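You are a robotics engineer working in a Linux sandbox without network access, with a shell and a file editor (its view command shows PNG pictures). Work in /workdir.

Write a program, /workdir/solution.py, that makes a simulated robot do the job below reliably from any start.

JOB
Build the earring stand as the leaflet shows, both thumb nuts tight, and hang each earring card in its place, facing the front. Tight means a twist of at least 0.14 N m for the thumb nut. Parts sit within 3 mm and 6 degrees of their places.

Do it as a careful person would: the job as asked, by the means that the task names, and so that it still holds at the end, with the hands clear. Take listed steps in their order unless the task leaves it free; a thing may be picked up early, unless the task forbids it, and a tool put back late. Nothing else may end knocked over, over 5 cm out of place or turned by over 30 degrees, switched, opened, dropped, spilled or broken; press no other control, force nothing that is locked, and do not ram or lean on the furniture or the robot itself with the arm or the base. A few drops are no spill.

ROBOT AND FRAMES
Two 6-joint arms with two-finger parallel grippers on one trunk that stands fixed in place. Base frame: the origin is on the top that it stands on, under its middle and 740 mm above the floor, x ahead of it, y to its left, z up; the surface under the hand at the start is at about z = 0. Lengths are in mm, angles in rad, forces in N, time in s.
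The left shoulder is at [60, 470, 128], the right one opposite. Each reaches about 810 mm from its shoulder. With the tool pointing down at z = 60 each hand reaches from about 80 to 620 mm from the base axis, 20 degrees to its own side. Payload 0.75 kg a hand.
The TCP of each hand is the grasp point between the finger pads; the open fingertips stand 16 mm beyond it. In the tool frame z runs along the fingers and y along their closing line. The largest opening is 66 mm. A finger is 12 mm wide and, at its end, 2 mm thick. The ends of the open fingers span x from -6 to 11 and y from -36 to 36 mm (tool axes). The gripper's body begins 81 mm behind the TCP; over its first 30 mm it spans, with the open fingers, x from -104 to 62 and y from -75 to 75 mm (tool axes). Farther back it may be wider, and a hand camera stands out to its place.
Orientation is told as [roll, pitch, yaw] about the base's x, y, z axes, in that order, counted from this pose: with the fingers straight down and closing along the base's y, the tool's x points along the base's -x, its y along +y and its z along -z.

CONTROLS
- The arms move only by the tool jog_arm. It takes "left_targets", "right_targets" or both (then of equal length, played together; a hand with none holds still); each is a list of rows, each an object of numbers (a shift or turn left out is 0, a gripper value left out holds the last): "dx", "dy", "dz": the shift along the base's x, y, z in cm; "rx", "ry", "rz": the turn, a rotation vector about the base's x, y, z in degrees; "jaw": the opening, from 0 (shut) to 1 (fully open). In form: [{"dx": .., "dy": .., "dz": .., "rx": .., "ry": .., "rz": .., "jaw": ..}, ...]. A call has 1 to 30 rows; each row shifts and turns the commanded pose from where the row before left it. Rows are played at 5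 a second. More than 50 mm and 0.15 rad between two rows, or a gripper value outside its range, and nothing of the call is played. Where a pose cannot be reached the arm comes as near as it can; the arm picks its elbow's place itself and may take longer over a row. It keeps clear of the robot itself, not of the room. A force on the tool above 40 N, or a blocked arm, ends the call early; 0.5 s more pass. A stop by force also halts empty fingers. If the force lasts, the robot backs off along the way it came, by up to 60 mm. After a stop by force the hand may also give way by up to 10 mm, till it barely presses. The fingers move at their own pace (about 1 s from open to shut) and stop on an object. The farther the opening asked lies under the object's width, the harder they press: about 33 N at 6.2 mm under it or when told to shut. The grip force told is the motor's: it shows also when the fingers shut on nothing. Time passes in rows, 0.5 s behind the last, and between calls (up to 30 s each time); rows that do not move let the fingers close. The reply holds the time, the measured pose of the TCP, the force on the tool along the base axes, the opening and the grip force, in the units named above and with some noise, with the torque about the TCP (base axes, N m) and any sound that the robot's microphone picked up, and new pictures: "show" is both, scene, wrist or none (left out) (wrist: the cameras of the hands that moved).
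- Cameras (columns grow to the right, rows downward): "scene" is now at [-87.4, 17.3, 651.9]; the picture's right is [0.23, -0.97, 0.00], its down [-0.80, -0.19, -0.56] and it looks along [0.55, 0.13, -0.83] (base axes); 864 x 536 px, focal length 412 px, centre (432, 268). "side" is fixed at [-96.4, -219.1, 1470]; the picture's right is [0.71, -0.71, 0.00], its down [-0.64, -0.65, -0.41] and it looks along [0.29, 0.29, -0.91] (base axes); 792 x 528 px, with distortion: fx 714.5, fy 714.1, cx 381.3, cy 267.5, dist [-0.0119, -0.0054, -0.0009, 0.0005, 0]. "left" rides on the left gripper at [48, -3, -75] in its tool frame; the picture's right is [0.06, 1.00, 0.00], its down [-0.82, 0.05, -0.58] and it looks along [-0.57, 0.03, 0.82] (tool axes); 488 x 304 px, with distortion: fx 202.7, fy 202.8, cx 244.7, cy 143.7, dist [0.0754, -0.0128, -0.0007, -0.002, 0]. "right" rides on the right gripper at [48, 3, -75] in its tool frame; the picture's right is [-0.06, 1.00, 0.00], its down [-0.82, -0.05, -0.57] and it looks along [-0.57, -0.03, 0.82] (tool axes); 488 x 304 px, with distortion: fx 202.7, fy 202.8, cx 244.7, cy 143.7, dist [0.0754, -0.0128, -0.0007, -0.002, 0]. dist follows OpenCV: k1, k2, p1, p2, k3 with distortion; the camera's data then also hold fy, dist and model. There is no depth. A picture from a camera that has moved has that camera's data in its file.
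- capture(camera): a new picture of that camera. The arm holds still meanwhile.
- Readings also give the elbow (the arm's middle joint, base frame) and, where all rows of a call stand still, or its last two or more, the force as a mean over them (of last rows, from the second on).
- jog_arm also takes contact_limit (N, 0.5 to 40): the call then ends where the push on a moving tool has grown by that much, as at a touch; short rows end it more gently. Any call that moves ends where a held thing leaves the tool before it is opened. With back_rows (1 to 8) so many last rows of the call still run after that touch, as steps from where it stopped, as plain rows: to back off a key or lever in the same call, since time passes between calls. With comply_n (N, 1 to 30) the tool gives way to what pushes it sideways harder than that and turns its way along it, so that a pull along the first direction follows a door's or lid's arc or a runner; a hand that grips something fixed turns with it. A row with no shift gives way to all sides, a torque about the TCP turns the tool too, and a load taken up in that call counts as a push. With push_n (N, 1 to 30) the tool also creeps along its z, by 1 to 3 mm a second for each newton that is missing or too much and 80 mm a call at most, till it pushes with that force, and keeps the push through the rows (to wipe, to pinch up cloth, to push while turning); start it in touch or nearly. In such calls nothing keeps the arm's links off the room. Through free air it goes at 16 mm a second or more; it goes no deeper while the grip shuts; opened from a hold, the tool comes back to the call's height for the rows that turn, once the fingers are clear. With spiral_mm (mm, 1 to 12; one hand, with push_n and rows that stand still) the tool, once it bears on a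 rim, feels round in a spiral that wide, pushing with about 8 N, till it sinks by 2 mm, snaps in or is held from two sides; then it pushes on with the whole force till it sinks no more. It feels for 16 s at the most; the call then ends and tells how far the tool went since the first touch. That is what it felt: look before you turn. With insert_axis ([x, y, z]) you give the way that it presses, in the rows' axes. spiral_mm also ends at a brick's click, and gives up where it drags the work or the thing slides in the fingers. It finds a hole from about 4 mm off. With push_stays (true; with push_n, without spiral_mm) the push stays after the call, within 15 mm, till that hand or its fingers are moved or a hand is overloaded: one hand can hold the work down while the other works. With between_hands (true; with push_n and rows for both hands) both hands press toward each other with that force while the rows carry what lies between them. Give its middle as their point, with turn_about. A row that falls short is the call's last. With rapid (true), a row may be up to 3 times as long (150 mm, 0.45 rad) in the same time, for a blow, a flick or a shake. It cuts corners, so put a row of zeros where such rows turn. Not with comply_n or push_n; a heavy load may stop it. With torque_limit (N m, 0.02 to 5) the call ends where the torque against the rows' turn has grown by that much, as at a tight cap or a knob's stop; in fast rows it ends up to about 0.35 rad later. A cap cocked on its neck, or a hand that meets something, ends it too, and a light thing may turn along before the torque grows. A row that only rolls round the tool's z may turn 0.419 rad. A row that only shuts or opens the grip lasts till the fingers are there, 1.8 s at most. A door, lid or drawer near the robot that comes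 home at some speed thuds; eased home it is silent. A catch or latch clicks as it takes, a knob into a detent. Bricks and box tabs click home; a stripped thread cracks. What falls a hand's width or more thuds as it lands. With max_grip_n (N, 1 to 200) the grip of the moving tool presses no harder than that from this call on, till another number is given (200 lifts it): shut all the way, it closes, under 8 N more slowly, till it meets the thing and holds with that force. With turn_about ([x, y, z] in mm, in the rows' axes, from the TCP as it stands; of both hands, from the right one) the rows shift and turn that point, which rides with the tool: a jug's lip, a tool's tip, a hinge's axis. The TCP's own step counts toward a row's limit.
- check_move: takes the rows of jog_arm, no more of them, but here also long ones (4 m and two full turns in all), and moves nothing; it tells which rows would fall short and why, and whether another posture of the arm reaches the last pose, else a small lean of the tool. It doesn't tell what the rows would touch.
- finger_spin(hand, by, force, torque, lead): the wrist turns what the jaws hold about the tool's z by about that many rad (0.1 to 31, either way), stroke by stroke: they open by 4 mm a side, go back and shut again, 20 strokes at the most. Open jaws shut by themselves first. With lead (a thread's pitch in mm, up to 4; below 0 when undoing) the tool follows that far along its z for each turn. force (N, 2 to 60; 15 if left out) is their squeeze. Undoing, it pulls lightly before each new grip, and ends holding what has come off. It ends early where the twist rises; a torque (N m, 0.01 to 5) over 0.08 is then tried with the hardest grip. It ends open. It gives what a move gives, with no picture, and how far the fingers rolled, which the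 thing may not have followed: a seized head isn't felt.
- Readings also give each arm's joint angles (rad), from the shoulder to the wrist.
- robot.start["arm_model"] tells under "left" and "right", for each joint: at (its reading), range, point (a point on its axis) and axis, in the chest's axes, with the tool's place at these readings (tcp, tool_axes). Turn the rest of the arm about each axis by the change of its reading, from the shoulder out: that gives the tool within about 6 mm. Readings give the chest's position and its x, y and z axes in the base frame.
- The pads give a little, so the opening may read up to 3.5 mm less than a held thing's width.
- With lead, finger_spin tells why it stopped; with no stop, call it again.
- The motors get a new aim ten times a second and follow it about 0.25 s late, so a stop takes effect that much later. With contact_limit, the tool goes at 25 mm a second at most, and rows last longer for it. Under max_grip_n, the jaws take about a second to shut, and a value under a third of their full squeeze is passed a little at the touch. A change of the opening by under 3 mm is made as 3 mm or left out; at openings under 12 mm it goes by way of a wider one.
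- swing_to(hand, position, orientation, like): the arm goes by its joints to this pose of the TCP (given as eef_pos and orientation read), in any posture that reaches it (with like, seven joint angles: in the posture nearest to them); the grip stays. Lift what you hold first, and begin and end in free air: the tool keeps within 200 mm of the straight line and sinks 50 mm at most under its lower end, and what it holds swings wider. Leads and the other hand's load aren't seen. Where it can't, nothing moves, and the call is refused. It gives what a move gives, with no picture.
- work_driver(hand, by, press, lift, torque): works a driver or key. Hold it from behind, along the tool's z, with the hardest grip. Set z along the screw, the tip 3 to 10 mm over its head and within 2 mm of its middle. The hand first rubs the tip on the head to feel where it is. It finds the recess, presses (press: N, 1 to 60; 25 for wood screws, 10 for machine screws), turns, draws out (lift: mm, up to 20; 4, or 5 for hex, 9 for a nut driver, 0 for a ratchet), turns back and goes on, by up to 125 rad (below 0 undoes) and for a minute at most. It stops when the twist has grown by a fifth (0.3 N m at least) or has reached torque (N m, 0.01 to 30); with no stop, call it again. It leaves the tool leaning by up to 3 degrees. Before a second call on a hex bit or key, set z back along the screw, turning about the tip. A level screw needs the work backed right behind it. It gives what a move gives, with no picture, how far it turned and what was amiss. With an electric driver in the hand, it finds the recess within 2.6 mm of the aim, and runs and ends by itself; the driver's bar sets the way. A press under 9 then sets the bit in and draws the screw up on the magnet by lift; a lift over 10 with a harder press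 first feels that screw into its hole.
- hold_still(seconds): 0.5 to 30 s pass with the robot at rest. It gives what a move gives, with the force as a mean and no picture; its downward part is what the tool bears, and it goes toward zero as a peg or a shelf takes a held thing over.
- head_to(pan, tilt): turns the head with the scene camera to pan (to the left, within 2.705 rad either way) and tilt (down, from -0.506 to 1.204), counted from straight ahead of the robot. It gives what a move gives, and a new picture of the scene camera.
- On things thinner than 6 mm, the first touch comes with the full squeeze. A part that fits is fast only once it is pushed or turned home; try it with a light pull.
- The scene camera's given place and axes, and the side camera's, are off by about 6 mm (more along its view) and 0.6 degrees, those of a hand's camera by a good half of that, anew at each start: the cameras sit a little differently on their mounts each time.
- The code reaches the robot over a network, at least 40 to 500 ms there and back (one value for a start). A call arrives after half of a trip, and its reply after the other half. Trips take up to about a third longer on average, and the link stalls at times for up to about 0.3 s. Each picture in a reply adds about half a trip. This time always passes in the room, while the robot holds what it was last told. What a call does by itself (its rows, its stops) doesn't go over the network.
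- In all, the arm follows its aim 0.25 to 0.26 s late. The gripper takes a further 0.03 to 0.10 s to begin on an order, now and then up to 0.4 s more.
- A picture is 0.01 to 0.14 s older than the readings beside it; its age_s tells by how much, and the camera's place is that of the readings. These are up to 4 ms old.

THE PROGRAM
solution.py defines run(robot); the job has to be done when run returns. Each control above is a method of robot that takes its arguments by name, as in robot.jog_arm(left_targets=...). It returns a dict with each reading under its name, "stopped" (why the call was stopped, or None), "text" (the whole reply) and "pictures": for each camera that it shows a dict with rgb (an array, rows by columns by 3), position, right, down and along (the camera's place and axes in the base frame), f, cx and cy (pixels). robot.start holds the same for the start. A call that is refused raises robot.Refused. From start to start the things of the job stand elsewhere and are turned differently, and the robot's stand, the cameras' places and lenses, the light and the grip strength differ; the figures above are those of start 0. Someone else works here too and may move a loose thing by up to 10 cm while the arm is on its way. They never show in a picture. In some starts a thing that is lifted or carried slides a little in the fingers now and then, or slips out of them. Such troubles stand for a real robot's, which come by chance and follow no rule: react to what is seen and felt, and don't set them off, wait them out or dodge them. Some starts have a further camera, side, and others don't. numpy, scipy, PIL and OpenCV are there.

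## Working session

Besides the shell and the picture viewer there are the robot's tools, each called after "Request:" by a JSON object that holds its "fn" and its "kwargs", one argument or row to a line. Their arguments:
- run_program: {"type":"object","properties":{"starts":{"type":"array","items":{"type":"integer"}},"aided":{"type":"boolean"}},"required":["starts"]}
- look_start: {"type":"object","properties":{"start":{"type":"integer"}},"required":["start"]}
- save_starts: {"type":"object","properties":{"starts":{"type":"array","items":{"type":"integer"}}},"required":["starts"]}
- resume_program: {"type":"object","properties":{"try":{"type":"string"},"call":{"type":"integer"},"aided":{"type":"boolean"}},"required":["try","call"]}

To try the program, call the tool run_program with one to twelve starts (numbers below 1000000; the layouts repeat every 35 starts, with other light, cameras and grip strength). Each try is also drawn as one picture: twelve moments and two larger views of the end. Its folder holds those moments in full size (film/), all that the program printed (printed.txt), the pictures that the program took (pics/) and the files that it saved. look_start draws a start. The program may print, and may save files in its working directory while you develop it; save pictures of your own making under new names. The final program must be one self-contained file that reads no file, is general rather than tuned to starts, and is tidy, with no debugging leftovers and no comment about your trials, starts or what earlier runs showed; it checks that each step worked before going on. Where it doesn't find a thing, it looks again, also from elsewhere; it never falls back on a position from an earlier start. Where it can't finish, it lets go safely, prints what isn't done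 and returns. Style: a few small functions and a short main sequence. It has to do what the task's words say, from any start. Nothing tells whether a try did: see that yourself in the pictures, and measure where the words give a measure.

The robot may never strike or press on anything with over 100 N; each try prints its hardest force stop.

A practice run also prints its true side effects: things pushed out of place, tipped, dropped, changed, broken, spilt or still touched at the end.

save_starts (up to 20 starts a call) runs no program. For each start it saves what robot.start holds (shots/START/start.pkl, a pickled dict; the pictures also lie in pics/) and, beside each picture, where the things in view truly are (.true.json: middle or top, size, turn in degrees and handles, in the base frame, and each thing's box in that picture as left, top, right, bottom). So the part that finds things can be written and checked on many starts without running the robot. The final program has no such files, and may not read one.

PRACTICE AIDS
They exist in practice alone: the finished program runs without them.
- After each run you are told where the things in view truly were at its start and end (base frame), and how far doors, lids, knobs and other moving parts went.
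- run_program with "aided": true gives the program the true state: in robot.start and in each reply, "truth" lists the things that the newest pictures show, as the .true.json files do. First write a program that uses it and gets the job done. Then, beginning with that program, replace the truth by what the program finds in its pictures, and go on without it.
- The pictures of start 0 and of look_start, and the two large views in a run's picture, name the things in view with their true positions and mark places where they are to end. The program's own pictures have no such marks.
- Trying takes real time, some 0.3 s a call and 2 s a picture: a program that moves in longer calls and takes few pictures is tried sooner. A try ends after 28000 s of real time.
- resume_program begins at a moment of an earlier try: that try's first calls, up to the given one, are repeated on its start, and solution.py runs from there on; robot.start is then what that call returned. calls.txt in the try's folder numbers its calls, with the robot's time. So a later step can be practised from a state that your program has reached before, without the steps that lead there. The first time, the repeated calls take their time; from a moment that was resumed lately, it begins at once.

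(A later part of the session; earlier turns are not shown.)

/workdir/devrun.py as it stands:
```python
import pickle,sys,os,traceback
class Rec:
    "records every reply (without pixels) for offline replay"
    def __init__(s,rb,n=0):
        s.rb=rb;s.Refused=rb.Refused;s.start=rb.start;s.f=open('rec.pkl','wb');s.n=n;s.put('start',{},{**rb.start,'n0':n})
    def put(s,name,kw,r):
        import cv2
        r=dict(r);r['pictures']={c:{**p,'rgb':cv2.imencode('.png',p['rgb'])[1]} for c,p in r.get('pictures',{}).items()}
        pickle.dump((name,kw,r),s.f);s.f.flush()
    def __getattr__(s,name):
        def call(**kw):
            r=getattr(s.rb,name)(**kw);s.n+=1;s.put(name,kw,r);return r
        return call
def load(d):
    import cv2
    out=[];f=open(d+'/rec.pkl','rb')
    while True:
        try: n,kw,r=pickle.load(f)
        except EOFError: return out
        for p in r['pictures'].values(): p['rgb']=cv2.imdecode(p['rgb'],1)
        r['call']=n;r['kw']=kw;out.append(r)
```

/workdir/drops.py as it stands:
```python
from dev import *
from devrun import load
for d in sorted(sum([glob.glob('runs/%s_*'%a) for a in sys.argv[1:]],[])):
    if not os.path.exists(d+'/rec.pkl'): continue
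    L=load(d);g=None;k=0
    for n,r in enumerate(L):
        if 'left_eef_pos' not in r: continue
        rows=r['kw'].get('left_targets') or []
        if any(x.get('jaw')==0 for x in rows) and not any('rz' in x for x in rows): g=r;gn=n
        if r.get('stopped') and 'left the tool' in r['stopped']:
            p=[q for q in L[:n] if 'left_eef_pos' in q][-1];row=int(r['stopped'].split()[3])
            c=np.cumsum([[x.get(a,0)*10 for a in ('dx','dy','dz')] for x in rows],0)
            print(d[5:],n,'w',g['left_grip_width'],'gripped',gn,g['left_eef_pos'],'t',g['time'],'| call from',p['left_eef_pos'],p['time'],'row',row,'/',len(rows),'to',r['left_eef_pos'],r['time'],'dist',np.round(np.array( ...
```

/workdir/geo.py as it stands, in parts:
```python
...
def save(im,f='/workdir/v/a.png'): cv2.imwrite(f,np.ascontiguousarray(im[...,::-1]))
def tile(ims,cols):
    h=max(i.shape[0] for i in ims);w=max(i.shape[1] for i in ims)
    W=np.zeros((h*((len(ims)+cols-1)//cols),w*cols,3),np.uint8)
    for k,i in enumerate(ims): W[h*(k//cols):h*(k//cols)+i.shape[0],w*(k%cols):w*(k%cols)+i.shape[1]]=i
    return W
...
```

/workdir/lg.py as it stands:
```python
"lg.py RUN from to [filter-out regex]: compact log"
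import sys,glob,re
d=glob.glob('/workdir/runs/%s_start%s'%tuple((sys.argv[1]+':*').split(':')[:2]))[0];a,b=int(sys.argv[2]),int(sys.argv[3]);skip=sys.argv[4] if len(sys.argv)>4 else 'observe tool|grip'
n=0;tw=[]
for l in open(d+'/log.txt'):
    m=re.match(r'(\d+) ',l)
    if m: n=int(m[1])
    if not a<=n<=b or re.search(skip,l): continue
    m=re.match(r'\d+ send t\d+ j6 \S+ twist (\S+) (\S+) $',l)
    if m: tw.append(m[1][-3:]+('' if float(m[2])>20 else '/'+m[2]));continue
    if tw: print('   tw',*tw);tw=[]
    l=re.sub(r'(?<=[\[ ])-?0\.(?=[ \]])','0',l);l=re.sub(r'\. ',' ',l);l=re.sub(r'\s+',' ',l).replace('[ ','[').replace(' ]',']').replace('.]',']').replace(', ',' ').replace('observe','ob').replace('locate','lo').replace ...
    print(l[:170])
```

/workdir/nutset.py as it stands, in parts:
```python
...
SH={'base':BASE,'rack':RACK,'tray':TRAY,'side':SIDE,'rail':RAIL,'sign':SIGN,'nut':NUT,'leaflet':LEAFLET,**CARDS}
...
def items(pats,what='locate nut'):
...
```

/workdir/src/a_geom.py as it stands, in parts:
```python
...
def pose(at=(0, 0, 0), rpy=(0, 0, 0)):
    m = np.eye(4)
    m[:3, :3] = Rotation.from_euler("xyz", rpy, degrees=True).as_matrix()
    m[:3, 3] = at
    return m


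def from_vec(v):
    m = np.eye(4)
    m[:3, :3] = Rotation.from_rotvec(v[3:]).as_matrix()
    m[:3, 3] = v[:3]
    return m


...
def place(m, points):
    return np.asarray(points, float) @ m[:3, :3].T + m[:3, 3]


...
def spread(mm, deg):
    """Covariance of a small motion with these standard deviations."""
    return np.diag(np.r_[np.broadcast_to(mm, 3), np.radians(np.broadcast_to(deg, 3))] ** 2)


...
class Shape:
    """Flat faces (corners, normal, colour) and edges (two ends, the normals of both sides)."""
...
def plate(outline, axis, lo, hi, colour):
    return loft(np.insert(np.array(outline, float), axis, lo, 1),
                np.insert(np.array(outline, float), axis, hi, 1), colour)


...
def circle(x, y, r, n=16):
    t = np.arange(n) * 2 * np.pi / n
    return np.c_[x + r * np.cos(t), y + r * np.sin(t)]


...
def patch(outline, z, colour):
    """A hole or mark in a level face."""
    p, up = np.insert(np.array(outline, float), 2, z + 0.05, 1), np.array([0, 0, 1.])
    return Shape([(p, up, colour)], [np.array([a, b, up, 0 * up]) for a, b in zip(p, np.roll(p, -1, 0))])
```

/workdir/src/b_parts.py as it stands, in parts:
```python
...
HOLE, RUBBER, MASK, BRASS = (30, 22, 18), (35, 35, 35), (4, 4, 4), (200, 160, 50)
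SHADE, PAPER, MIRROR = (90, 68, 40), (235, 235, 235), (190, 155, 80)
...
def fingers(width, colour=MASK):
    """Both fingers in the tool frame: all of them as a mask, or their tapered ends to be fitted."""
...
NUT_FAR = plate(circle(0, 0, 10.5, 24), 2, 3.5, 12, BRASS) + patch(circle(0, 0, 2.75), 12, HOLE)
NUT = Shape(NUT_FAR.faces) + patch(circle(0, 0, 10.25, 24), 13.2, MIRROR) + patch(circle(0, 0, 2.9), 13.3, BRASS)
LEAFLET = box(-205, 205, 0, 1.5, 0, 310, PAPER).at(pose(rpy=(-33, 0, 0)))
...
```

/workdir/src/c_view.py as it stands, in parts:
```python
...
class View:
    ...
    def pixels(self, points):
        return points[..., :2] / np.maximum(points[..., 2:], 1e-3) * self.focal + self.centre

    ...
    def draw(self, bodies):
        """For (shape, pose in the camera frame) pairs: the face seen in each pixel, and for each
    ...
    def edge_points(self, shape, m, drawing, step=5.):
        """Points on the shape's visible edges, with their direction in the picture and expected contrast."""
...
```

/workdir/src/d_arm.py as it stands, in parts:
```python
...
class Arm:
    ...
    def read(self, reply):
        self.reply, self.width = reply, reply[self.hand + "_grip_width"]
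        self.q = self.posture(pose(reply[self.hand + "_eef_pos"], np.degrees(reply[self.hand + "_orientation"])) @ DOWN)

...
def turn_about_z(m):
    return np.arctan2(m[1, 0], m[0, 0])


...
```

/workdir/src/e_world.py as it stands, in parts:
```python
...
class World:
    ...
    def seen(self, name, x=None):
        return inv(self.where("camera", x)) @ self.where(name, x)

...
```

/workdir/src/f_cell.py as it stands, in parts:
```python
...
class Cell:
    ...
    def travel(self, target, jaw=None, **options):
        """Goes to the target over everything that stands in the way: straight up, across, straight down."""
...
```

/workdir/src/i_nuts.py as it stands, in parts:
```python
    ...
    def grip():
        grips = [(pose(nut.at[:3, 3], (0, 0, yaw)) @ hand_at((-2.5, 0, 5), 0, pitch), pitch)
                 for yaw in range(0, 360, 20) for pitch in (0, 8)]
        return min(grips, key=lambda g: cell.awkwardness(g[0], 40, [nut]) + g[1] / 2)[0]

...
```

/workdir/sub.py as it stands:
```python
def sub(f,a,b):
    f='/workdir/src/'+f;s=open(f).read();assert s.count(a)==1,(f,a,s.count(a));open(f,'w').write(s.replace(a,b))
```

View /workdir/v/a.png

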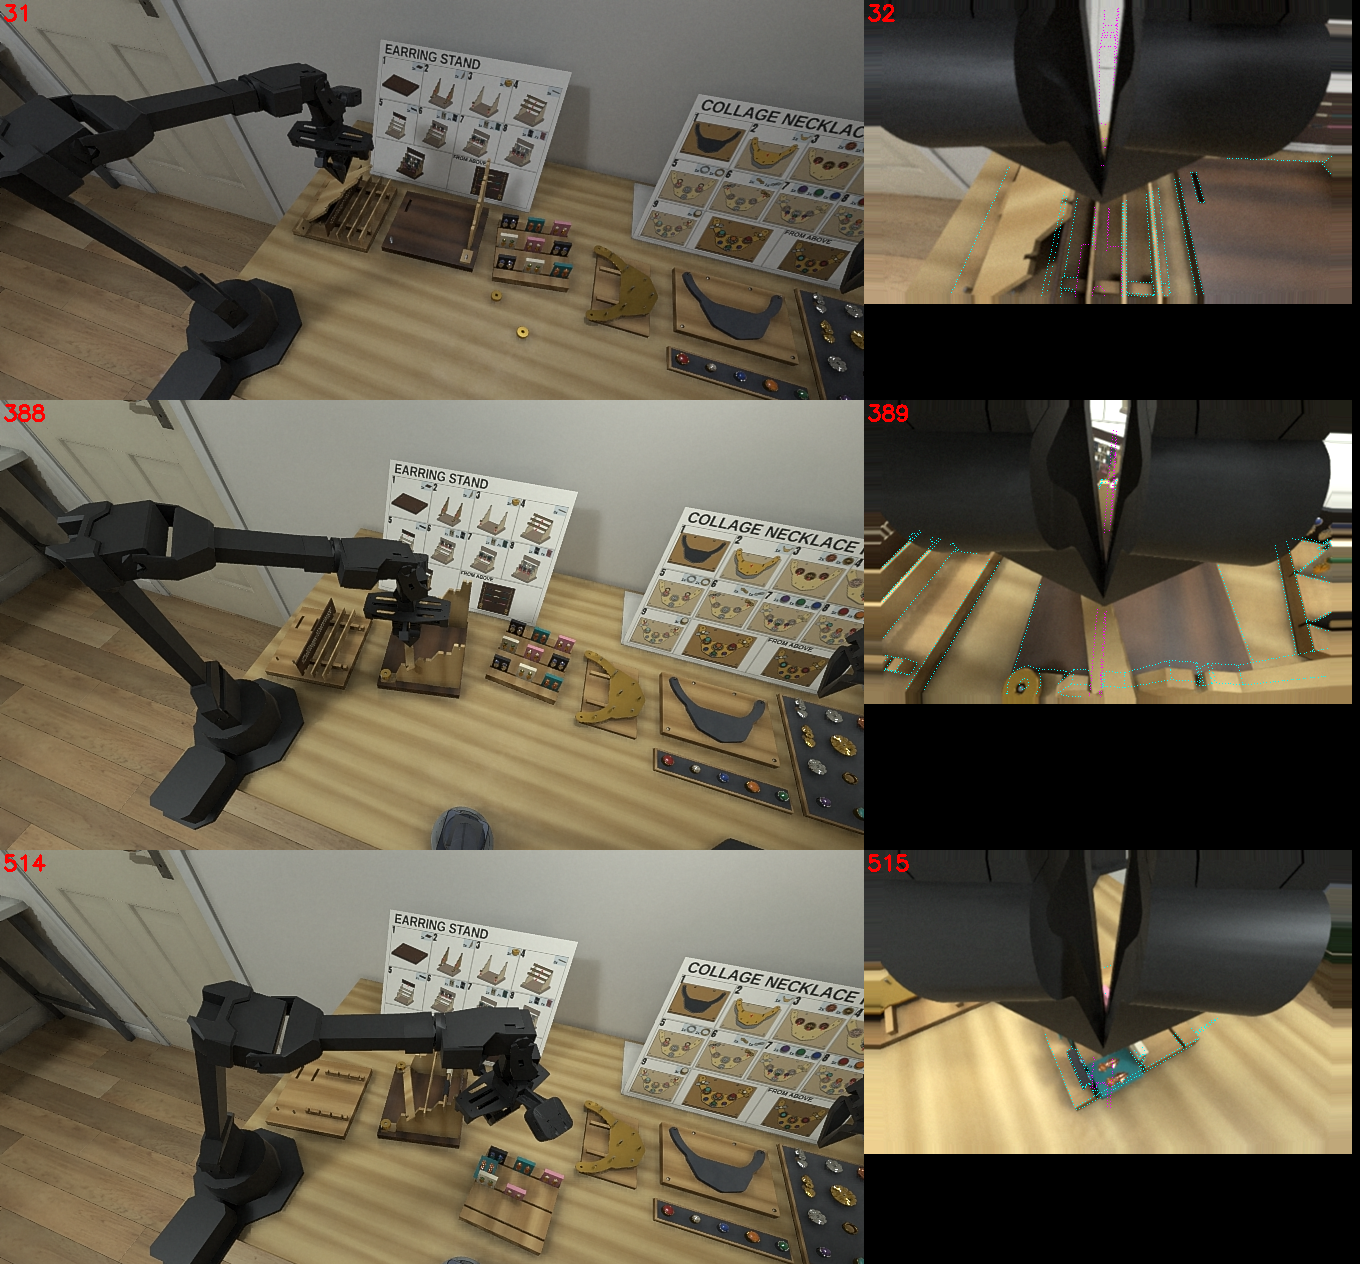

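```bash
cd /workdir && cat > slides.py <<'E'
import glob,re,sys
for d in sorted(sum([glob.glob('runs/%s_*'%a) for a in sys.argv[1:]],[])):
    try: T=open(d+'/log.txt').read().split('\n')
    except: continue
    first=False;o=[]
    for l in T:
        if 'STEP' in l: first=True
        m=re.match(r'(\d+) +locate (\w+) tool (\w+) (\S+)/\d+ \[(.*)\]',l)
        if m and first:
            first=False;v=[float(x) for x in m[5].split()]
            big=m[3]=='False' or max(map(abs,v[:3]))>2 or max(map(abs,v[3:]))>3
            o.append('%s:%s%s'%(m[1],m[2][:4],'(%s %s)'%(m[4],' '.join('%.0f'%x for x in v)) if big else ''))
    print(d[5:],' '.join(x if '(' in x else '.' for x in o))
E
python slides.py 026 027; python - <<'E'
from dev import *
from devrun import load
for d,n in (('027_start1',30),('027_start10',387),('027_start10',513),('027_start4',409)):
    L=load('runs/'+d);rows=L[n]['kw']['left_targets']
    print(d,n,np.cumsum([[x.get(a,0)*10 for a in ('dx','dy','dz')] for x in rows],0)[:12].round().astype(int).tolist())
E
```

```text
026_start1 . .
026_start13 . . .
026_start2 . . . . .
026_start5 . .
027_start1 .
027_start10 . 44:side(0.71 0 -4 -3 -5 -0 0) . . . . . . . . . .
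027_start11 . . . . . . . .
027_start12 . . . . . . 403:rail(0.34 0 0 0 -0 -0 -0) .
027_start13 . . . . . . . . . . . . . . . 539:blac(0.65 -1 0 -0 -4 -0 0) .
027_start3 
027_start4 . . . . . . . 470:crea(0.39 0 0 0 0 0 0) 502:pink(0.43 0 0 0 0 0 0) . .
027_start5 . . .
027_start6 . . . . . . . . 438:blac(0.53 -1 0 -0 -4 -1 0) 453:crea(0.41 0 0 0 0 0 0) . . 497:crea(0.35 0 0 0 0 0 0) . 528:pink(0.41 0 0 0 0 0 0) 542:blac(0.60 -0 -0 -1 -3 -0 0) 557:pink(0.36 -0 0 -0 0 -0 0)
027_start7 
027_start8 
027_start9 . . .
027_start1 30 [[-1, -10, 5], [0, -25, 21], [-2, -39, 56], [-1, -77, 50], [0, -115, 50], [-3, -139, 19], [0, -179, 24], [0, -213, 12], [0, -235, 5], [-4, -238, -7], [-4, -238, -7]]
027_start10 387 [[1, -3, 8], [7, -23, 11], [16, -53, 21], [26, -83, 32], [33, -105, 51], [40, -129, 65], [46, -145, 58], [43, -142, 43], [43, -142, 43]]
027_start10 513 [[0, 1, 9], [11, 8, 15], [19, 17, 14], [30, 30, 14], [41, 45, 44], [55, 60, 48], [72, 79, 47], [88, 98, 57], [104, 117, 62], [119, 133, 67], [125, 135, 108], [129, 144, 143]]
027_start4 409 [[0, 0, 11], [-1, 1, 32], [6, -7, 30], [13, -15, 28], [26, -27, 34], [33, -32, 74], [35, -35, 110], [37, -40, 139], [52, -53, 134], [65, -66, 134], [78, -78, 134], [91, -90, 135]]
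```

```bash
cd /workdir
python - <<'E'
import pickle,numpy as np
for s in range(35):
    st=pickle.load(open('shots/%d/start.pkl'%s,'rb'))
    if s in (0,3,7,8) or abs(st['left_joint angles'][4])>.3 or abs(st['right_joint angles'][4])>.3: print(s,st['left_eef_pos'],st['left_orientation'],st['left_joint angles'],'|',st['right_eef_pos'],st['right_joint angles'])
print(np.round(st['arm_model']['left']['range'],2).tolist())
E
tail -12 runs/027_start3/log.txt | head -9; python lg.py 027:5 40 62; python lg.py 027:9 40 56
```

```text
0 [306.4, 353.9, 287.3] [0.009, 0.015, -0.002] [0.442, -0.258, 0.0, 1.649, -0.002, 1.77, 0.44] | [400.6, -593.9, 196.5] [-0.347, 0.033, 0.0, 1.637, -0.002, 1.499, -0.344]
3 [289.0, 344.9, 256.1] [0.008, 0.012, 0.0] [0.501, -0.311, 0.0, 1.801, -0.002, 1.665, 0.499] | [286.4, 8.1, 209.6] [1.127, 0.794, 0.0, 0.387, 0.002, 1.981, 1.117]
7 [365.2, 342.8, 262.7] [0.007, 0.019, 0.0] [0.394, -0.077, 0.0, 1.546, 0.002, 1.693, 0.393] | [349.9, -28.9, 208.4] [0.988, 0.777, 0.0, 0.426, 0.002, 1.962, 0.977]
8 [302.5, 289.9, 282.6] [0.01, 0.012, -0.002] [0.641, -0.164, 0.0, 1.573, 0.0, 1.751, 0.637] | [350.1, -24.5, 209.0] [0.993, 0.855, 0.0, 0.274, 0.002, 2.039, 0.983]
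[[-3.05, 3.05], [-1.82, 1.22], [0.0, 0.0], [0.03, 3.11], [-3.05, 3.05], [-1.83, 2.2], [-3.05, 3.05]]
    survey(cell)
    ~~~~~~^^^^^^
  File "/workdir/src/g_survey.py", line 60, in survey
    clear_view(Arm(cell.robot, "right"), (330, -450, 240))
    ~~~~~~~~~~^^^^^^^^^^^^^^^^^^^^^^^^^^^^^^^^^^^^^^^^^^^^
  File "/workdir/src/g_survey.py", line 29, in clear_view
    arm.follow(arm.paced([arm.posture(above), arm.posture(pose(position) @ DOWN)], 38), jaw=66)
                          ~~~~~~~~~~~^^^^^^^
  File "/workdir/src/d_arm.py", line 54, in posture
40 t95 r3 [237 179 79] err [0 -0.3 0.6] [0.1 -0.1 -0.1] F [-0.1 0.3 0.4] w 5.0 
41 t97 r3 [237 179 74] err [-0.1 -0.2 2.1] [0.1 -0.1 -0.2] F [0.4 0.6 9.4] w 5.0 
42 t98 r1 [237 179 74] err [0 -0.3 0.1] [0.1 -0.1 -0.1] F [-1.1 0.6 -1.6] w 5.0 
44 t102 r5 [237 179 103] err [0.4 -0.5 -1] [0.1 -0.1 0] F [0.2 0.4 -1.7] w 23.9 
44 STEP 2 fit_nut 
45 t107 r23 [286 -57 63] err [1.6 -0.2 2.8] [-0.2 0 -0.1] F [-1.3 3.1 0.7] w 40.0 
46 ob stand 0.00 [0 0 0] [0 0 0] 
46 ob tray 0.82 [1.7 0.5 0] [0.1 -0.2 0.1] 
46 lo nut table True 0.63/26 [-0.4 -1.4 0.3 0 0 0] 
47 t110 r2 [288 -58 39] err [-0.2 -0.5 2.7] [-0.4 -0.1 -0.2] F [-0.2 -0.3 -0.2] w 40.0 
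48 lo nut table True 0.62/31 [-0.3 0.6 0.4 0 0 0] 
49 t112 r3 [288 -57 21] err [-0.2 0 0.3] [0.3 0.1 -0.1] F [-0.9 1.1 1.0] w 40.0 
51 t115 r4 [288 -57 41] err [-0.2 0.3 -4.3] [0.4 0.1 0] F [0.8 -1.5 0.1] w 20.8 
52 t118 r10 [410 124 63] err [0 1 -3.3] [0.1 0 0.2] F [2.3 -2.2 -0.5] w 20.8 
53 ob stand 0.66 [0.6 -0.8 0.3] [0 -0.1 0.2] 
53 lo nut tool True 0.75/27 [-0.5 -0.1 1 -0.1 -0.8 -0.1] 
54 t120 r2 [404 132 56] err [1.2 -0.4 0.3] [-0.2 -0.1 -0.2] F [2.1 -3.0 0.2] w 20.8 
55 t122 r1 [402 134 55] err [-0.4 0.9 -1.1] [0.1 0.1 0.1] F [2.9 -2.2 -0.4] w 20.8 
56 t124 r5 [402 134 50] err [-0.5 1.7 4.3] [0.2 0 0] F [-2.1 2.3 9.8] w 20.8 
57 t126 r6 [410 125 66] err [0.5 1.5 1.3] [-0.1 0 0.2] F [0.0 -0.5 0.1] w 20.8 
58 ob stand 0.66 [0.4 0.8 0] [-0.1 0 0.2] 
58 lo nut tool True 0.61/27 [-0.9 -0.1 1.5 -0.1 -1.1 0] 
59 t128 r3 [405 130 57] err [2 -1 2.2] [-0.6 -0.1 0.3] F [3.0 -3.2 4.1] w 20.8 
60 t129 r1 [405 130 57] err [1.5 -0.6 2.3] [-0.3 -0.4 0.1] F [1.1 -0.7 6.6] w 20.8 
61 t130 r1 [405 130 57] err [1.5 -0.6 2.3] [-0.2 -0.3 0.1] F [1.7 -0.5 8.2] w 20.8 
62 t133 r6 [406 128 55] err [3 -2.8 10.1] [-1 -1 -0.1] F [0.4 0.2 11.8] w 20.8 
40 ob stand 0.65 [1.2 -0.2 -0.3] [0 0.2 0.2] 
40 ob tray 0.88 [2 -0.6 0.3] [-0.1 -0.2 0] 
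40 lo nut table True 0.61/26 [-0.3 -1.9 0.2 0 0 0] 
41 t87 r2 [234 34 40] err [0.2 -0.9 1.5] [-0.4 0.1 -0.3] F [-1.0 -1.0 0.9] w 40.1 
42 lo nut table True 0.59/30 [0.7 0.2 0.4 0 0 0] 
43 t89 r3 [235 35 24] err [1.4 -0.3 0.1] [-0.2 -0.2 -0.1] F [1.5 0.0 1.4] w 40.1 
44 t90 r1 [233 35 23] err [-0.8 0.2 -1.4] [0.1 0.4 0.1] F [-0.5 0.6 0.8] w 40.1 
45 t92 r1 [233 37 23] err [-0.4 2.2 -1.3] [0.7 0.2 0.2] F [0.8 0.0 -1.5] w 40.1 
47 t95 r4 [232 37 46] err [-0.2 -0.1 -2.6] [0.3 0.1 0.1] F [-0.6 -0.5 -1.0] w 20.4 
48 t98 r13 [296 96 68] err [0.3 -0.9 -0.2] [0 0 -0.2] F [-0.2 0.0 0.0] w 20.4 
49 ob stand 0.70 [-0.7 -2 -0.1] [0.5 0 -0.4] 
49 lo nut tool True 0.66/24 [-0.6 0.1 1.5 -0.2 -1.1 0] 
50 t100 r3 [305 102 58] err [-0.1 -0.8 -0.1] [-0.1 -0.1 -0.3] F [-0.1 -0.1 0.5] w 20.4 
51 t102 r5 [306 103 56] err [0.5 -0.1 7.9] [-0.2 -0.1 -0.2] F [-2.7 5.0 14.6] w 20.4 
52 t104 r6 [296 95 67] err [-0.3 0.1 0.5] [-0.1 0 -0.3] F [0.4 0.1 1.0] w 20.4 
53 ob stand 0.69 [0.1 0.3 0.2] [0.3 -0.1 0.1] 
53 lo nut tool True 0.74/23 [-0.4 -0.1 1 0 -0.6 0] 
54 t106 r3 [304 101 57] err [-0.5 -1 0.3] [0 0.1 -0.1] F [-0.2 -1.1 3.4] w 20.4 
55 t108 r5 [305 101 57] err [-0.2 -1.3 10.1] [-0.4 -0.3 -0.1] F [-3.1 3.1 16.4] w 20.4 
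56 t110 r6 [295 95 65] err [-0.5 0.5 -0.5] [0.1 -0.2 0] F [0.2 -0.9 0.5] w 20.4 
```

```bash
cd /workdir && python ov.py 027:5 53 58 s=4 crop=160,90,330,240; cp v/a.png v/b1.png; python ov.py 027:9 49 53 s=4 crop=160,90,330,240; python -c "
import cv2,numpy as np
cv2.imwrite('v/a.png',np.vstack([cv2.imread('v/b1.png'),cv2.imread('v/a.png')]))"; for s in 4 6 10 11 12 13; do grep -hE 'locate nut tool' runs/027_start$s/log.txt | cut -c1-90; done
```

```text
47   locate nut tool True 0.69/23 [-1.3 -0.1  1.1  0.1 -1.1 -0.1]
199   locate nut tool True 0.62/20 [-0.9 -0.2  1.2  0.1 -1.  -0. ]
48   locate nut tool True 0.73/25 [-0.3 -0.3  0.3  0.1 -0.3 -0. ]
206   locate nut tool True 0.53/26 [-0.8 -0.7  0.4  0.5 -0.6  0.1]
62   locate nut tool True 0.68/26 [-0.9  0.5  1.4 -0.2 -1.  -0. ]
238   locate nut tool True 0.47/25 [-0.4  0.1  0.6  0.1 -0.5 -0.1]
62   locate nut tool True 0.50/22 [-0.4 -0.4  0.4  0.4 -0.3 -0. ]
216   locate nut tool True 0.51/22 [-0.1 -0.4  1.4  0.5 -0.8 -0.1]
48   locate nut tool True 0.70/23 [-0.2  0.3  0.8 -0.2 -0.8 -0. ]
204   locate nut tool True 0.71/23 [-1.4  0.1  1.2  0.  -1.1 -0.1]
50   locate nut tool True 0.60/24 [ 0.1  0.4  0.7 -0.3 -0.4 -0. ]
205   locate nut tool True 0.52/25 [-0.3  0.3  1.  -0.2 -0.6 -0. ]
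```

View /workdir/v/a.png

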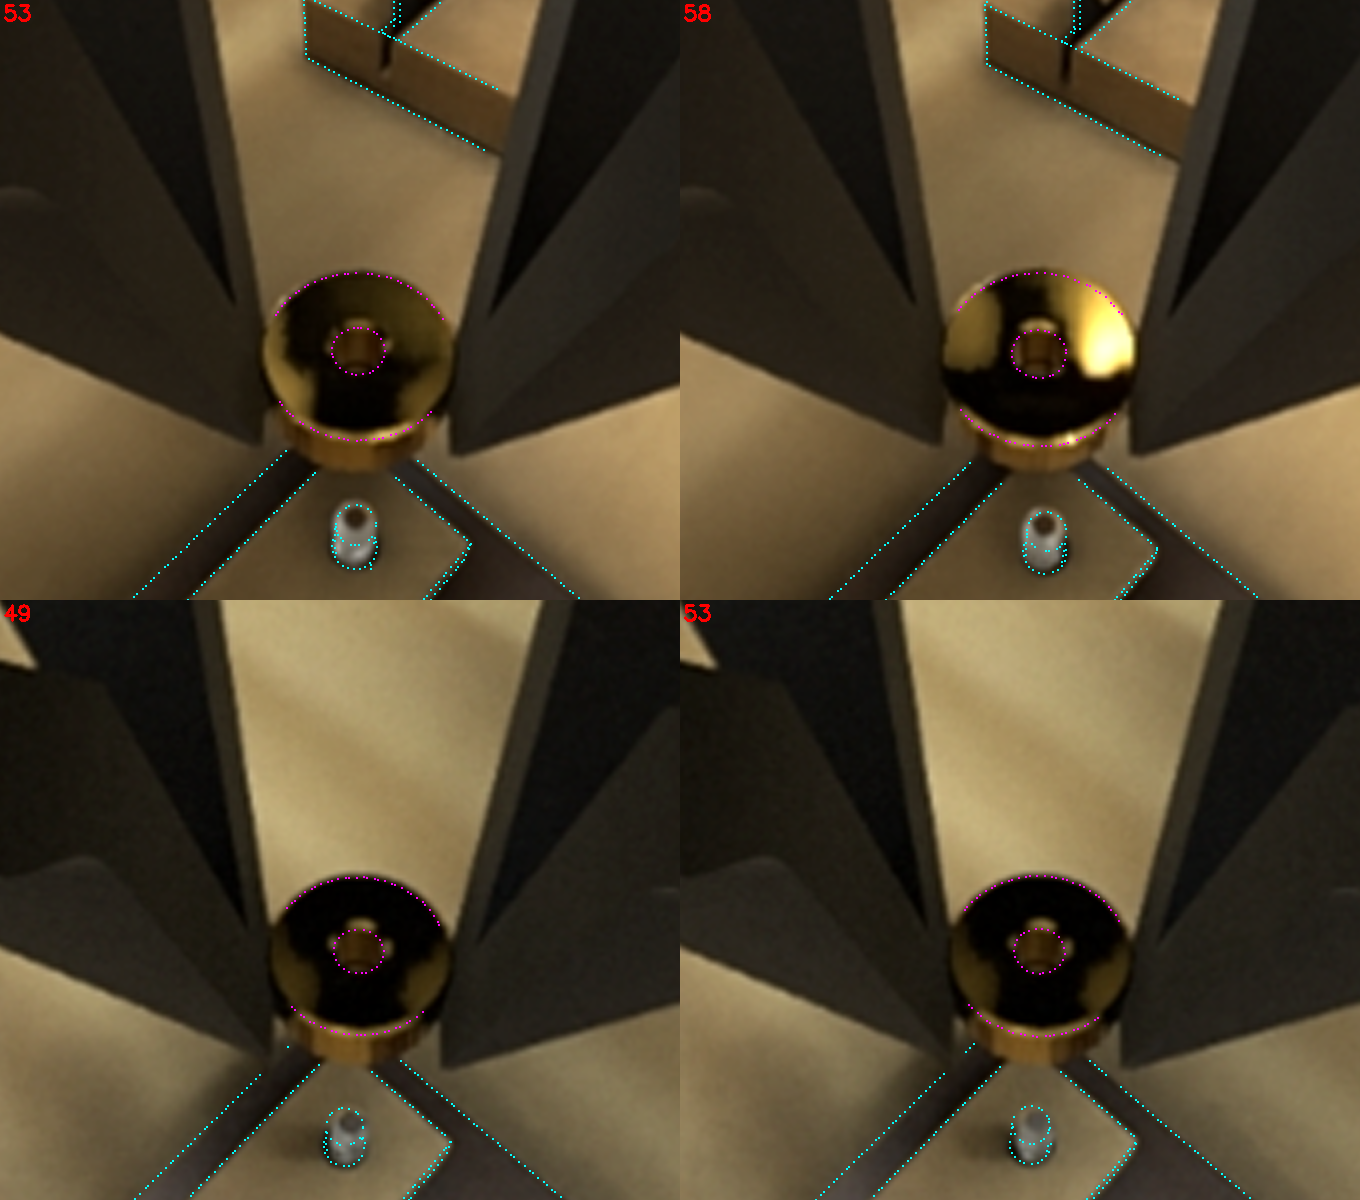

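```bash
cd /workdir && cat > t15.py <<'E'
from nutset import *
D=[];seen=set()
for d,n,l,v,t,w,parts in items(['027*'],'locate nut (tool|stand)'):
    fr=l.split()[3]
    if fr=='tool':
        key=(d,n//150)
        if key in seen: continue
        seen.add(key)
    i=min([i for i,(k,f,m) in enumerate(parts) if k=='nut' and f==fr],key=lambda i:norm(parts[i][2][:3,3]-t[:3,3]));m=parts[i][2]
    e=np.array(l[l.index('[')+1:l.index(']')].split(),float);m=m@inv(from_vec(np.r_[e[:3],np.radians(e[3:])]))
    oth=[(fingers(w),inv(v.pose)@t)]+[(SH[k],inv(v.pose)@p) for j,(k,f,p) in enumerate(parts) if j!=i]
    S=[p for k,f,p in parts if k=='base'][0]
    if fr=='tool': D.append((v,m,oth))
for r,z,hole in ((10.25,13.2,2.9),(10.4,13,2.9),(10.5,13,2.9),(10.5,12.5,2.9),(10.5,13,3.4),(10.5,13,0),(10.4,13,0)):
    sh=Shape(NUT_FAR.faces)+patch(circle(0,0,r,24),z,MIRROR)+(patch(circle(0,0,hole),z+.1,BRASS) if hole else Shape())
    E=[]
    for v,m,oth in D:
        f=Fit(v,sh,inv(v.pose)@m,spread((1.5,.5,1.5),.3),oth);E.append([*(inv(m)@v.pose@f.pose)[:3,3],f.share])
    print(r,z,hole,np.mean(E,0).round(2),np.std(E,0).round(2),len(E))
E
python t15.py; for s in 5 9 4 6 10 11 12 13; do echo $s $(grep -E 'rows [45] ' runs/027_start$s/log.txt | grep -E 'w 20\.[0-9] ' | awk -F'err' '{print $2}' | tr -d '[]' | awk '$3>-0.5{printf "%s,%s,%s ",$1,$2,$3}' | cut -c1-200); done
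```

```text
5 -0.5,1.7,4.3 0.2,0.1,0.9 0.4,0.4,5.2 -0.4,0.8,3.9 1.1,-1.7,10.1 0.1,-0.,1.6 0.2,0.3,4.7 0.3,0.4,4.1 -0.2,0.7,5.4 0.1,0.,1.3 0.2,0.6,4.6 -0.4,-0.6,-0.1 0.1,1.1,8.8 -0.7,0.7,-0.3 1.2,-0.9,10.4 0.8,-0.8,
9 0.5,-0.1,7.9 -0.2,-1.3,10.1 -0.4,-1.4,10.5 -1.2,-1.7,10.9 -0.1,-1.4,11.1 1.1,1.,4.8 -0.8,-2.1,11.4 0.7,0.5,10. -3.1,-3.4,9.3 -3.3,-3.6,9.1 -0.,-1.6,11.6
4 0.5,0.,2.5 0.6,0.6,2.7
6 -0.2,0.1,2.2 -0.5,0.5,2.2
10 0.5,-0.2,3.1 -0.3,-1.3,3.4
11 -0.6,-0.2,2.4 -0.,0.3,3.4
12 0.4,0.7,2.8 -0.4,0.2,3.1
13 -0.,-0.3,2.2 0.4,-0.4,2.3Traceback (most recent call last):
  File "/workdir/t15.py", line 3, in <module>
    for d,n,l,v,t,w,parts in items(['027*'],'locate nut (tool|stand)'):
                             ~~~~~^^^^^^^^^^^^^^^^^^^^^^^^^^^^^^^^^^^^
  File "/workdir/nutset.py", line 13, in items
    S=states(d);L=load(d);n0=L[0].get('n0',0)
  File "/workdir/nutset.py", line 6, in states
    S={};f=open(d+'/states.pkl','rb')
           ~~~~^^^^^^^^^^^^^^^^^^^^^^
FileNotFoundError: [Errno 2] No such file or directory: '/workdir/runs/027_start3/states.pkl'
```

```bash
cd /workdir && sed -i "s|        S=states(d);L=load(d)|        if not os.path.exists(d+'/states.pkl'): continue\n        S=states(d);L=load(d)|" nutset.py && python t15.py
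```

```text
10.25 13.2 2.9 [-0.95  0.01  1.48  0.63] [0.69 0.34 0.73 0.11] 14
10.4 13 2.9 [-0.93 -0.04  1.47  0.69] [0.46 0.37 0.62 0.11] 14
10.5 13 2.9 [-0.85 -0.07  1.25  0.71] [0.39 0.4  0.4  0.11] 14
10.5 12.5 2.9 [-0.69 -0.03  1.48  0.69] [0.39 0.39 0.55 0.11] 14
10.5 13 3.4 [-0.72 -0.04  1.16  0.64] [0.4  0.41 0.48 0.06] 14
10.5 13 0 [-0.84 -0.05  1.23  0.75] [0.43 0.37 0.47 0.13] 14
10.4 13 0 [-0.87 -0.02  1.38  0.71] [0.48 0.34 0.7  0.12] 14
```

```bash
cd /workdir && cat > t16.py <<'E'
from nutset import *
D=[]
for d,n,l,v,t,w,parts in items(['027_start6','027_start13','027_start10','027_start11'],'locate (rail|sign|black|teal|pink|cream) stand'):
    for i,(k,f,m) in enumerate(parts):
        if k=='nut' and f=='stand':
            q=place(inv(v.pose)@m,(0,0,10));u=v.pixels(q)
            if 40<q[2]<200 and 30<u[0]<458 and 25<u[1]<280:
                oth=[(fingers(w),inv(v.pose)@t)]+[(SH[k],inv(v.pose)@p) for j,(k,f,p) in enumerate(parts) if j!=i]
                dr=v.draw([(NUT,inv(v.pose)@m)]+oth)
                if len(v.edge_points(NUT,inv(v.pose)@m,dr)[0])>14: D.append((q[2],v,m,oth,u,dr))
D.sort(key=lambda x:x[0]);print(len(D));ims=[]
for _,v,m,oth,u,dr in D[:24:2]:
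    s=7;c=np.rint(u).astype(int);im=cv2.resize(cv2.getRectSubPix(v.rgb,(49,49),tuple(c.astype(float).tolist())),None,fx=s,fy=s,interpolation=cv2.INTER_CUBIC);im=np.clip(im*1.5,0,255).astype(np.uint8)
    for r,z,col in ((10.5,13,(255,0,255)),(10.5,3.5,(0,255,255))):
        for p in v.pixels(place(inv(v.pose)@m,np.c_[circle(0,0,r,36),np.full(36,z)])):
            x,y=np.rint((p-c+24.5)*s-.5).astype(int);cv2.circle(im,(int(x),int(y)),1,col,-1)
    ims.append(im[::-1,::-1].copy())
save(tile(ims,4))
E
python t16.py
```

```text
8
```

View /workdir/v/a.png

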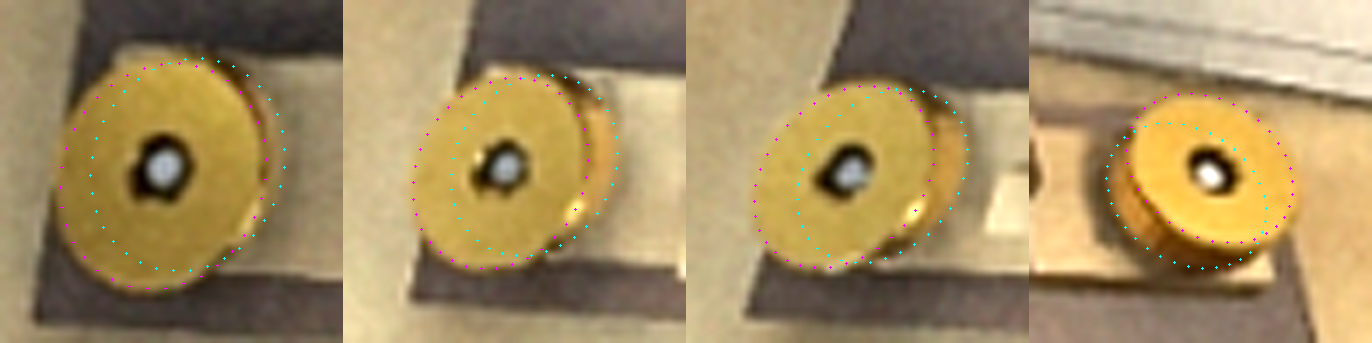

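```bash
cd /workdir && python - <<'E'
s=open('t15.py').read()
s=s[:s.index('for r,z,hole')]+'''
def cyl(r,z0,z1): return plate(circle(0,0,r,24),2,z0,z1,MIRROR)
V={'p10.8':Shape(cyl(10.8,4,12.8).faces)+patch(circle(0,0,10.7,24),13,MIRROR),
'p10.8h':Shape(cyl(10.8,4,12.8).faces)+patch(circle(0,0,10.7,24),13,MIRROR)+patch(circle(0,0,3.3),13.1,BRASS),
'p11':Shape(cyl(11,4,12.8).faces)+patch(circle(0,0,10.9,24),13,MIRROR),
'c10.8':cyl(10.8,4,13),'c11':cyl(11,4,13),'c11b':cyl(11,4.5,12.7),'c10.8h':cyl(10.8,4,13)+patch(circle(0,0,3.3),13,BRASS)}
T=[]
for d,n,l,v,t,w,parts in items(['027*'],'locate nut table'):
    i=min([i for i,(k,f,m) in enumerate(parts) if k=='nut' and f=='table'],key=lambda i:norm(parts[i][2][:3,3]-t[:3,3]));m=parts[i][2].copy();m[2,3]=0
    m[:3,:3]=pose(rpy=(0,0,np.degrees(turn_about_z(t@DOWN))))[:3,:3]
    if t[2,3]<50: T.append((v,m,[(fingers(w),inv(v.pose)@t)]+[(SH[k],inv(v.pose)@p) for j,(k,f,p) in enumerate(parts) if j!=i]))
for k,sh in V.items():
  for DD,cov in ((T,spread((1.5,1.5,.3),.1)),(D,spread((1.5,.5,1.5),.3))):
    E=[]
    for v,m,oth in DD:
        f=Fit(v,sh,inv(v.pose)@m,cov,oth);E.append([*(inv(m)@v.pose@f.pose)[:3,3],f.share])
    print(k,np.mean(E,0).round(2),np.std(E,0).round(2),'%.2f'%np.min(E,0)[3],end=' | ')
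  print()
'''
open('t15.py','w').write(s)
E
python t15.py
```

```text
p10.8 [0.15 0.02 0.04 0.73] [0.27 0.25 0.04 0.06] 0.62 | p10.8 [-0.41 -0.04  0.58  0.8 ] [0.39 0.38 0.28 0.13] 0.59 | 
p10.8h [0.1  0.02 0.03 0.7 ] [0.27 0.28 0.05 0.04] 0.60 | p10.8h [-0.35 -0.05  0.5   0.7 ] [0.39 0.39 0.36 0.08] 0.53 | 
p11 [ 0.2   0.03 -0.04  0.74] [0.27 0.3  0.04 0.05] 0.64 | p11 [-0.01 -0.02 -0.13  0.83] [0.4  0.39 0.34 0.13] 0.54 | 
c10.8 [ 0.22 -0.02 -0.    0.58] [0.35 0.28 0.06 0.05] 0.49 | c10.8 [ 0.07 -0.   -0.06  0.73] [0.44 0.44 0.46 0.08] 0.59 | 
c11 [ 0.25  0.07 -0.07  0.56] [0.39 0.33 0.07 0.05] 0.48 | c11 [ 0.56  0.   -0.86  0.74] [0.41 0.43 0.46 0.09] 0.56 | 
c11b [ 0.41 -0.02 -0.06  0.57] [0.37 0.32 0.07 0.06] 0.47 | c11b [ 0.41  0.01 -0.43  0.79] [0.45 0.45 0.46 0.1 ] 0.60 | 
c10.8h [ 0.15  0.03 -0.01  0.58] [0.39 0.25 0.07 0.05] 0.49 | c10.8h [ 0.16  0.02 -0.22  0.66] [0.44 0.41 0.5  0.07] 0.52 | 
```

```bash
cd /workdir && python - <<'E'
from sub import sub
sub('b_parts.py','NUT = Shape(NUT_FAR.faces) + patch(circle(0, 0, 10.25, 24), 13.2, MIRROR) + patch(circle(0, 0, 2.9), 13.3, BRASS)',
 'NUT = Shape(plate(circle(0, 0, 11, 24), 2, 4, 12.8, MIRROR).faces) + patch(circle(0, 0, 10.9, 24), 13, MIRROR)')
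E
python lg.py 027:11 412 440 | cut -c1-120; echo; python lg.py 027:12 392 410 | cut -c1-120;  echo; python lg.py 027:12 484 500 | cut -c1-120
```

```text
412 t875 r9 [380 129 149] err [-0.4 0.7 1] [-0.3 -0.2 -0.2] F [-2.7 3.1 -0.3] w 13.8 
413 t879 r13 [380 128 149] err [0 -0.7 1.3] [-0.1 0 0.1] F [-2.0 2.7 -0.7] w 13.8 
414 t880 r4 [380 126 172] err [-0.1 -2.1 -1] [0.1 0.1 -0.1] F [0.4 0.7 -1.0] w 13.8 
415 t885 r18 [337 180 208] err [0.6 0.5 0.9] [0.2 -0.2 0.1] F [1.7 -1.9 0.1] w 65.5 
416 ob stand 0.77 [0.7 0 0.4] [0 0 -0.3] 
416 lo rail stand True 0.83/151 [-0.1 0.3 0.1 1 0 0] 
416 STEP 7 fit_bar 
417 t891 r16 [290 427 97] err [0.6 0.7 -1.1] [0.2 0 0.1] F [0.2 -0.5 0.6] w 14.0 
418 ob rack 0.75 [-0.7 -0.1 0] [-0.1 0 0] 
418 lo sign rack True 0.84/122 [-0.1 -0.1 0 -0.2 0 0] 
419 t893 r2 [290 423 88] err [0.9 -0.7 -0.6] [0.1 0.3 0.2] F [1.1 0.5 1.0] w 14.0 
420 t894 r2 [289 424 76] err [-0.4 0.6 -0.3] [0.3 0 0] F [0.9 0.2 0.6] w 14.0 
422 t897 r3 [288 425 97] err [-0.7 0 1] [-0.1 -0.1 -0.1] F [0.1 -0.5 -1.8] w 1.8 
423 t901 r13 [270 122 227] err [-0.6 -0.9 -0.2] [-0.2 -0.1 0] F [-0.1 -0.6 0.2] w 1.8 
424 ob stand 0.77 [-1.5 -0.7 -1.5] [-0.1 0 0.1] 
424 lo sign tool True 0.93/109 [-0.3 0.1 0 -1.3 -0.2 -0.3] 
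425 t903 r2 [268 123 219] err [-1.1 -0.6 0.1] [0.2 0.2 0.1] F [1.2 -2.9 0.6] w 1.8 
426 t907 r15 [271 122 209] err [1.8 -1.4 5] [-1 -0.6 -0.2] F [2.8 -0.8 8.0] w 1.8 
427 ob stand 0.74 [-0.2 -0.2 -0.1] [-0.1 0 0.1] 
427 lo sign tool True 0.86/110 [0.2 0 -0.4 -0.1 -0.5 -0.1] 
428 t910 r4 [269 124 229] err [0.2 0.2 0.7] [-0.1 -0.1 -0.2] F [0.2 -0.3 -1.2] w 1.8 
429 ob stand 0.77 [-1.4 0.2 -0.2] [0 0 0.2] 
429 lo sign tool True 0.88/94 [-0.4 0 0 0 -0.2 0] 
430 t912 r2 [267 125 219] err [0 0.2 0] [-0.3 -0.2 0.1] F [1.9 -2.3 0.4] w 1.8 
431 t916 r15 [267 124 215] err [0.4 -0.5 11.2] [-1.1 -0.6 0] F [-0.5 2.6 15.1] w 1.8 
432 ob stand 0.75 [0.2 -0.2 -0.1] [0 0.1 0] 
432 lo sign tool True 0.84/91 [-0.1 0.1 0.1 -0.1 -0.1 -0.1] 
433 t919 r4 [267 124 230] err [-0.2 -0.2 3] [-0.5 -0.4 -0.1] F [-0.1 1.0 -1.3] w 1.8 
434 ob stand 0.76 [-0.2 0 0] [0 -0.1 0] 
434 lo sign tool True 0.86/94 [0.6 0 -0.6 0.1 -0.7 0.1] 
435 t921 r2 [268 124 219] err [0.4 -0.5 1.2] [-0.3 0.1 0] F [-0.2 0.6 0.4] w 1.8 
436 t925 r16 [267 123 215] err [-0.1 -1.6 11.7] [-1.1 -0.7 -0.1] F [-1.0 2.1 14.9] w 1.8 
437 ob stand 0.74 [0 -0.2 -0.2] [0 0 -0.1] 
437 lo sign tool True 0.85/92 [0.5 -0.1 -1 -0.1 -1.2 0.1] 
438 t928 r4 [266 124 227] err [-0.2 0 -0.1] [0 -0.2 -0.3] F [0.8 0.4 -1.3] w 1.8 
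439 ob stand 0.76 [-0.1 0 -0.1] [0 -0.1 0] 
439 lo sign tool True 0.87/105 [0.4 0.1 0.4 0 0.2 -0.1] 
440 t930 r2 [267 123 219] err [-0.5 -1.5 0.7] [-0.2 -0.2 -0.3] F [0.1 -0.1 0.1] w 1.8 

392 t765 r13 [397 205 117] err [1.6 -0.2 -2.7] [0 0 -0.1] F [2.0 -1.4 -0.5] w 13.8 
393 t767 r4 [396 205 142] err [1.2 -0.3 -2.6] [0.1 0.3 -0.1] F [0.5 -0.2 -1.9] w 13.8 
394 t772 r19 [347 255 185] err [0 -0.3 0.2] [-0.5 0 0.2] F [1.0 -0.9 0.2] w 65.7 
395 ob stand 0.83 [-1.2 1.2 1.4] [0.1 -0.1 0] 
395 lo rail stand True 0.85/149 [0 -0.1 0.1 -0.7 0 0] 
395 STEP 6 fit_bar 
396 t776 r13 [243 468 70] err [0.7 -0.9 -1] [0 -0.1 -0.1] F [0.6 0.2 1.1] w 14.2 
397 ob rack 0.71 [-1.1 -0.2 0] [-0.2 0.3 0] 
397 lo rail rack True 0.72/142 [-0.1 0.2 0 0.2 0 0] 
398 t778 r2 [243 467 60] err [-0.2 0.1 -1.6] [0.1 0.1 0.1] F [1.0 -0.3 1.1] w 14.2 
399 t779 r2 [243 467 51] err [0.5 0.1 0.7] [0.1 0 0.1] F [-0.4 0.3 0.3] w 14.2 
401 t782 r3 [244 467 71] err [1.5 0 1.4] [0 -0.2 0.1] F [-0.8 0.2 -1.5] w 1.8 
402 TRUE base moved [16 3 -6] 
402 t787 r15 [416 311 174] err [-4.3 -4 1.1] [-0.5 0.7 0.1] F [-5.2 0.0 3.8] w 2.0 
403 ob stand 0.21 [0 0 0] [0 0 0] 
403 ob stand 0.23 [0 0 0] [0 0 0] 
403 ob stand 0.46 [-6.9 -22.1 -0.3] [-0.4 -0.8 6.4] 
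403 lo rail tool False 0.34/120 [0 0 0 0 0 0] 
404 TRUE base moved [19 6 -7] 
404 t789 r4 [440 307 166] err [-2.5 -2.2 2.3] [-0.1 0.3 0.3] F [-6.8 1.2 3.2] w 2.0 
405 t790 r1 [440 307 166] err [-2.1 -2.2 1.9] [0 0.3 -0.2] F [-4.9 0.1 4.7] w 2.0 
406 t792 r1 [440 307 166] err [-2.4 -2.1 1.8] [-0.1 0.3 -0.4] F [-4.8 -1.2 4.5] w 2.0 
407 t796 r16 [439 306 152] err [-2.9 -2.6 2.8] [-0.2 0.3 -0.4] F [-4.0 0.9 5.1] w 2.0 
408 ob stand 0.20 [0 0 0] [0 0 0] 
408 ob stand 0.19 [0 0 0] [0 0 0] 
408 ob stand 0.41 [0 0 0] [0 0 0] 
408 TROUBLE fit_bar the stand is not where it was 
409 t798 r5 [440 306 179] err [0.4 -0.9 -2.4] [0 -0.3 -0.3] F [0.9 0.2 -1.1] w 1.7 
410 t802 r16 [205 645 271] err [1.5 3 -0.6] [0.3 -0.1 -0.4] F [0.0 -0.4 -0.3] w 1.7 
stand [-22 23 -2 0 0 -8] 
rack [-6 2 1 0 0 0] 
tray [-7 -1 -3 0 0 -1] 

484 t982 r3 [246 493 96] err [1 -0.6 1.2] [0 -0.1 0] F [-0.3 0.3 -2.1] w 1.8 
485 t987 r16 [497 314 232] err [1.2 -0.5 5.2] [-0.1 -0.4 0.2] F [1.5 -0.8 1.1] w 1.8 
486 ob stand 0.65 [-4.9 0.4 -0.7] [-0.1 0.1 -0.5] 
486 lo sign tool True 0.80/118 [-0.5 -0.7 1.2 -2.5 1.1 -0.2] 
487 t989 r2 [497 311 220] err [0.3 0.6 2.3] [-0.1 -0.5 0] F [-3.2 1.5 -1.4] w 1.8 
488 t990 r1 [497 310 218] err [0.5 -0.1 -0.3] [0.1 0.1 0.1] F [-3.6 2.0 -2.0] w 1.8 
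489 t994 r15 [495 309 209] err [-1.5 -2 6.5] [-0.4 -0.6 -0.2] F [2.4 -0.8 6.3] w 1.8 
490 ob stand 0.61 [-0.4 -0.4 0.1] [0.2 0 0] 
490 lo sign tool True 0.78/102 [-0.5 -0.1 0.8 -0.2 0.4 0] 
491 t996 r4 [496 309 227] err [-0.9 -1.3 0.5] [-0.1 -0.1 0] F [-2.4 1.3 -1.4] w 1.8 
492 ob stand 0.61 [0.1 -0.2 -1] [-0.2 0.1 0] 
492 lo sign tool True 0.85/94 [-0.3 0 0.7 -0.2 0.2 -0.1] 
493 t998 r2 [498 310 219] err [0.5 -0.4 1.8] [-0.2 -0.1 -0.1] F [0.5 0.3 0.7] w 1.8 
494 t999 r1 [498 310 216] err [0.4 -0.3 -1] [-0.1 0 0.1] F [0.4 0.0 1.4] w 1.8 
495 t1003 r14 [499 311 207] err [1.4 0.5 4.7] [-0.1 -0.7 0] F [3.4 -1.9 5.8] w 1.8 
496 ob stand 0.64 [0.1 0.8 0.2] [-0.1 0 0] 
496 lo sign tool True 0.82/83 [0.2 0 0.1 0 -0.1 0] 
497 t1005 r4 [496 311 226] err [-0.6 0.1 0.2] [-0.2 -0.2 0] F [-3.1 1.0 -0.7] w 1.8 
498 ob stand 0.62 [-0.3 -0.6 -0.8] [0 0.1 0] 
498 lo sign tool True 0.85/84 [0 0 0.8 -0.1 0.4 0] 
499 t1007 r2 [497 311 218] err [0.1 0.6 1] [0 -0.1 0] F [0.1 0.3 0.1] w 1.8 
500 t1011 r15 [496 309 214] err [-0.9 -0.9 11.7] [-0.7 -1.4 0] F [-0.3 -1.6 7.2] w 1.8 
```

```bash
cd /workdir && python ov.py 027:11 427 432 s=3 crop=130,60,360,304 c=2; cp v/a.png v/b1.png; python ov.py 027:12 403 490 s=3 crop=130,60,360,304; python -c "
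import cv2,numpy as np
cv2.imwrite('v/a.png',np.vstack([cv2.imread('v/b1.png'),cv2.imread('v/a.png')]))"
```

```text
(no output)
```

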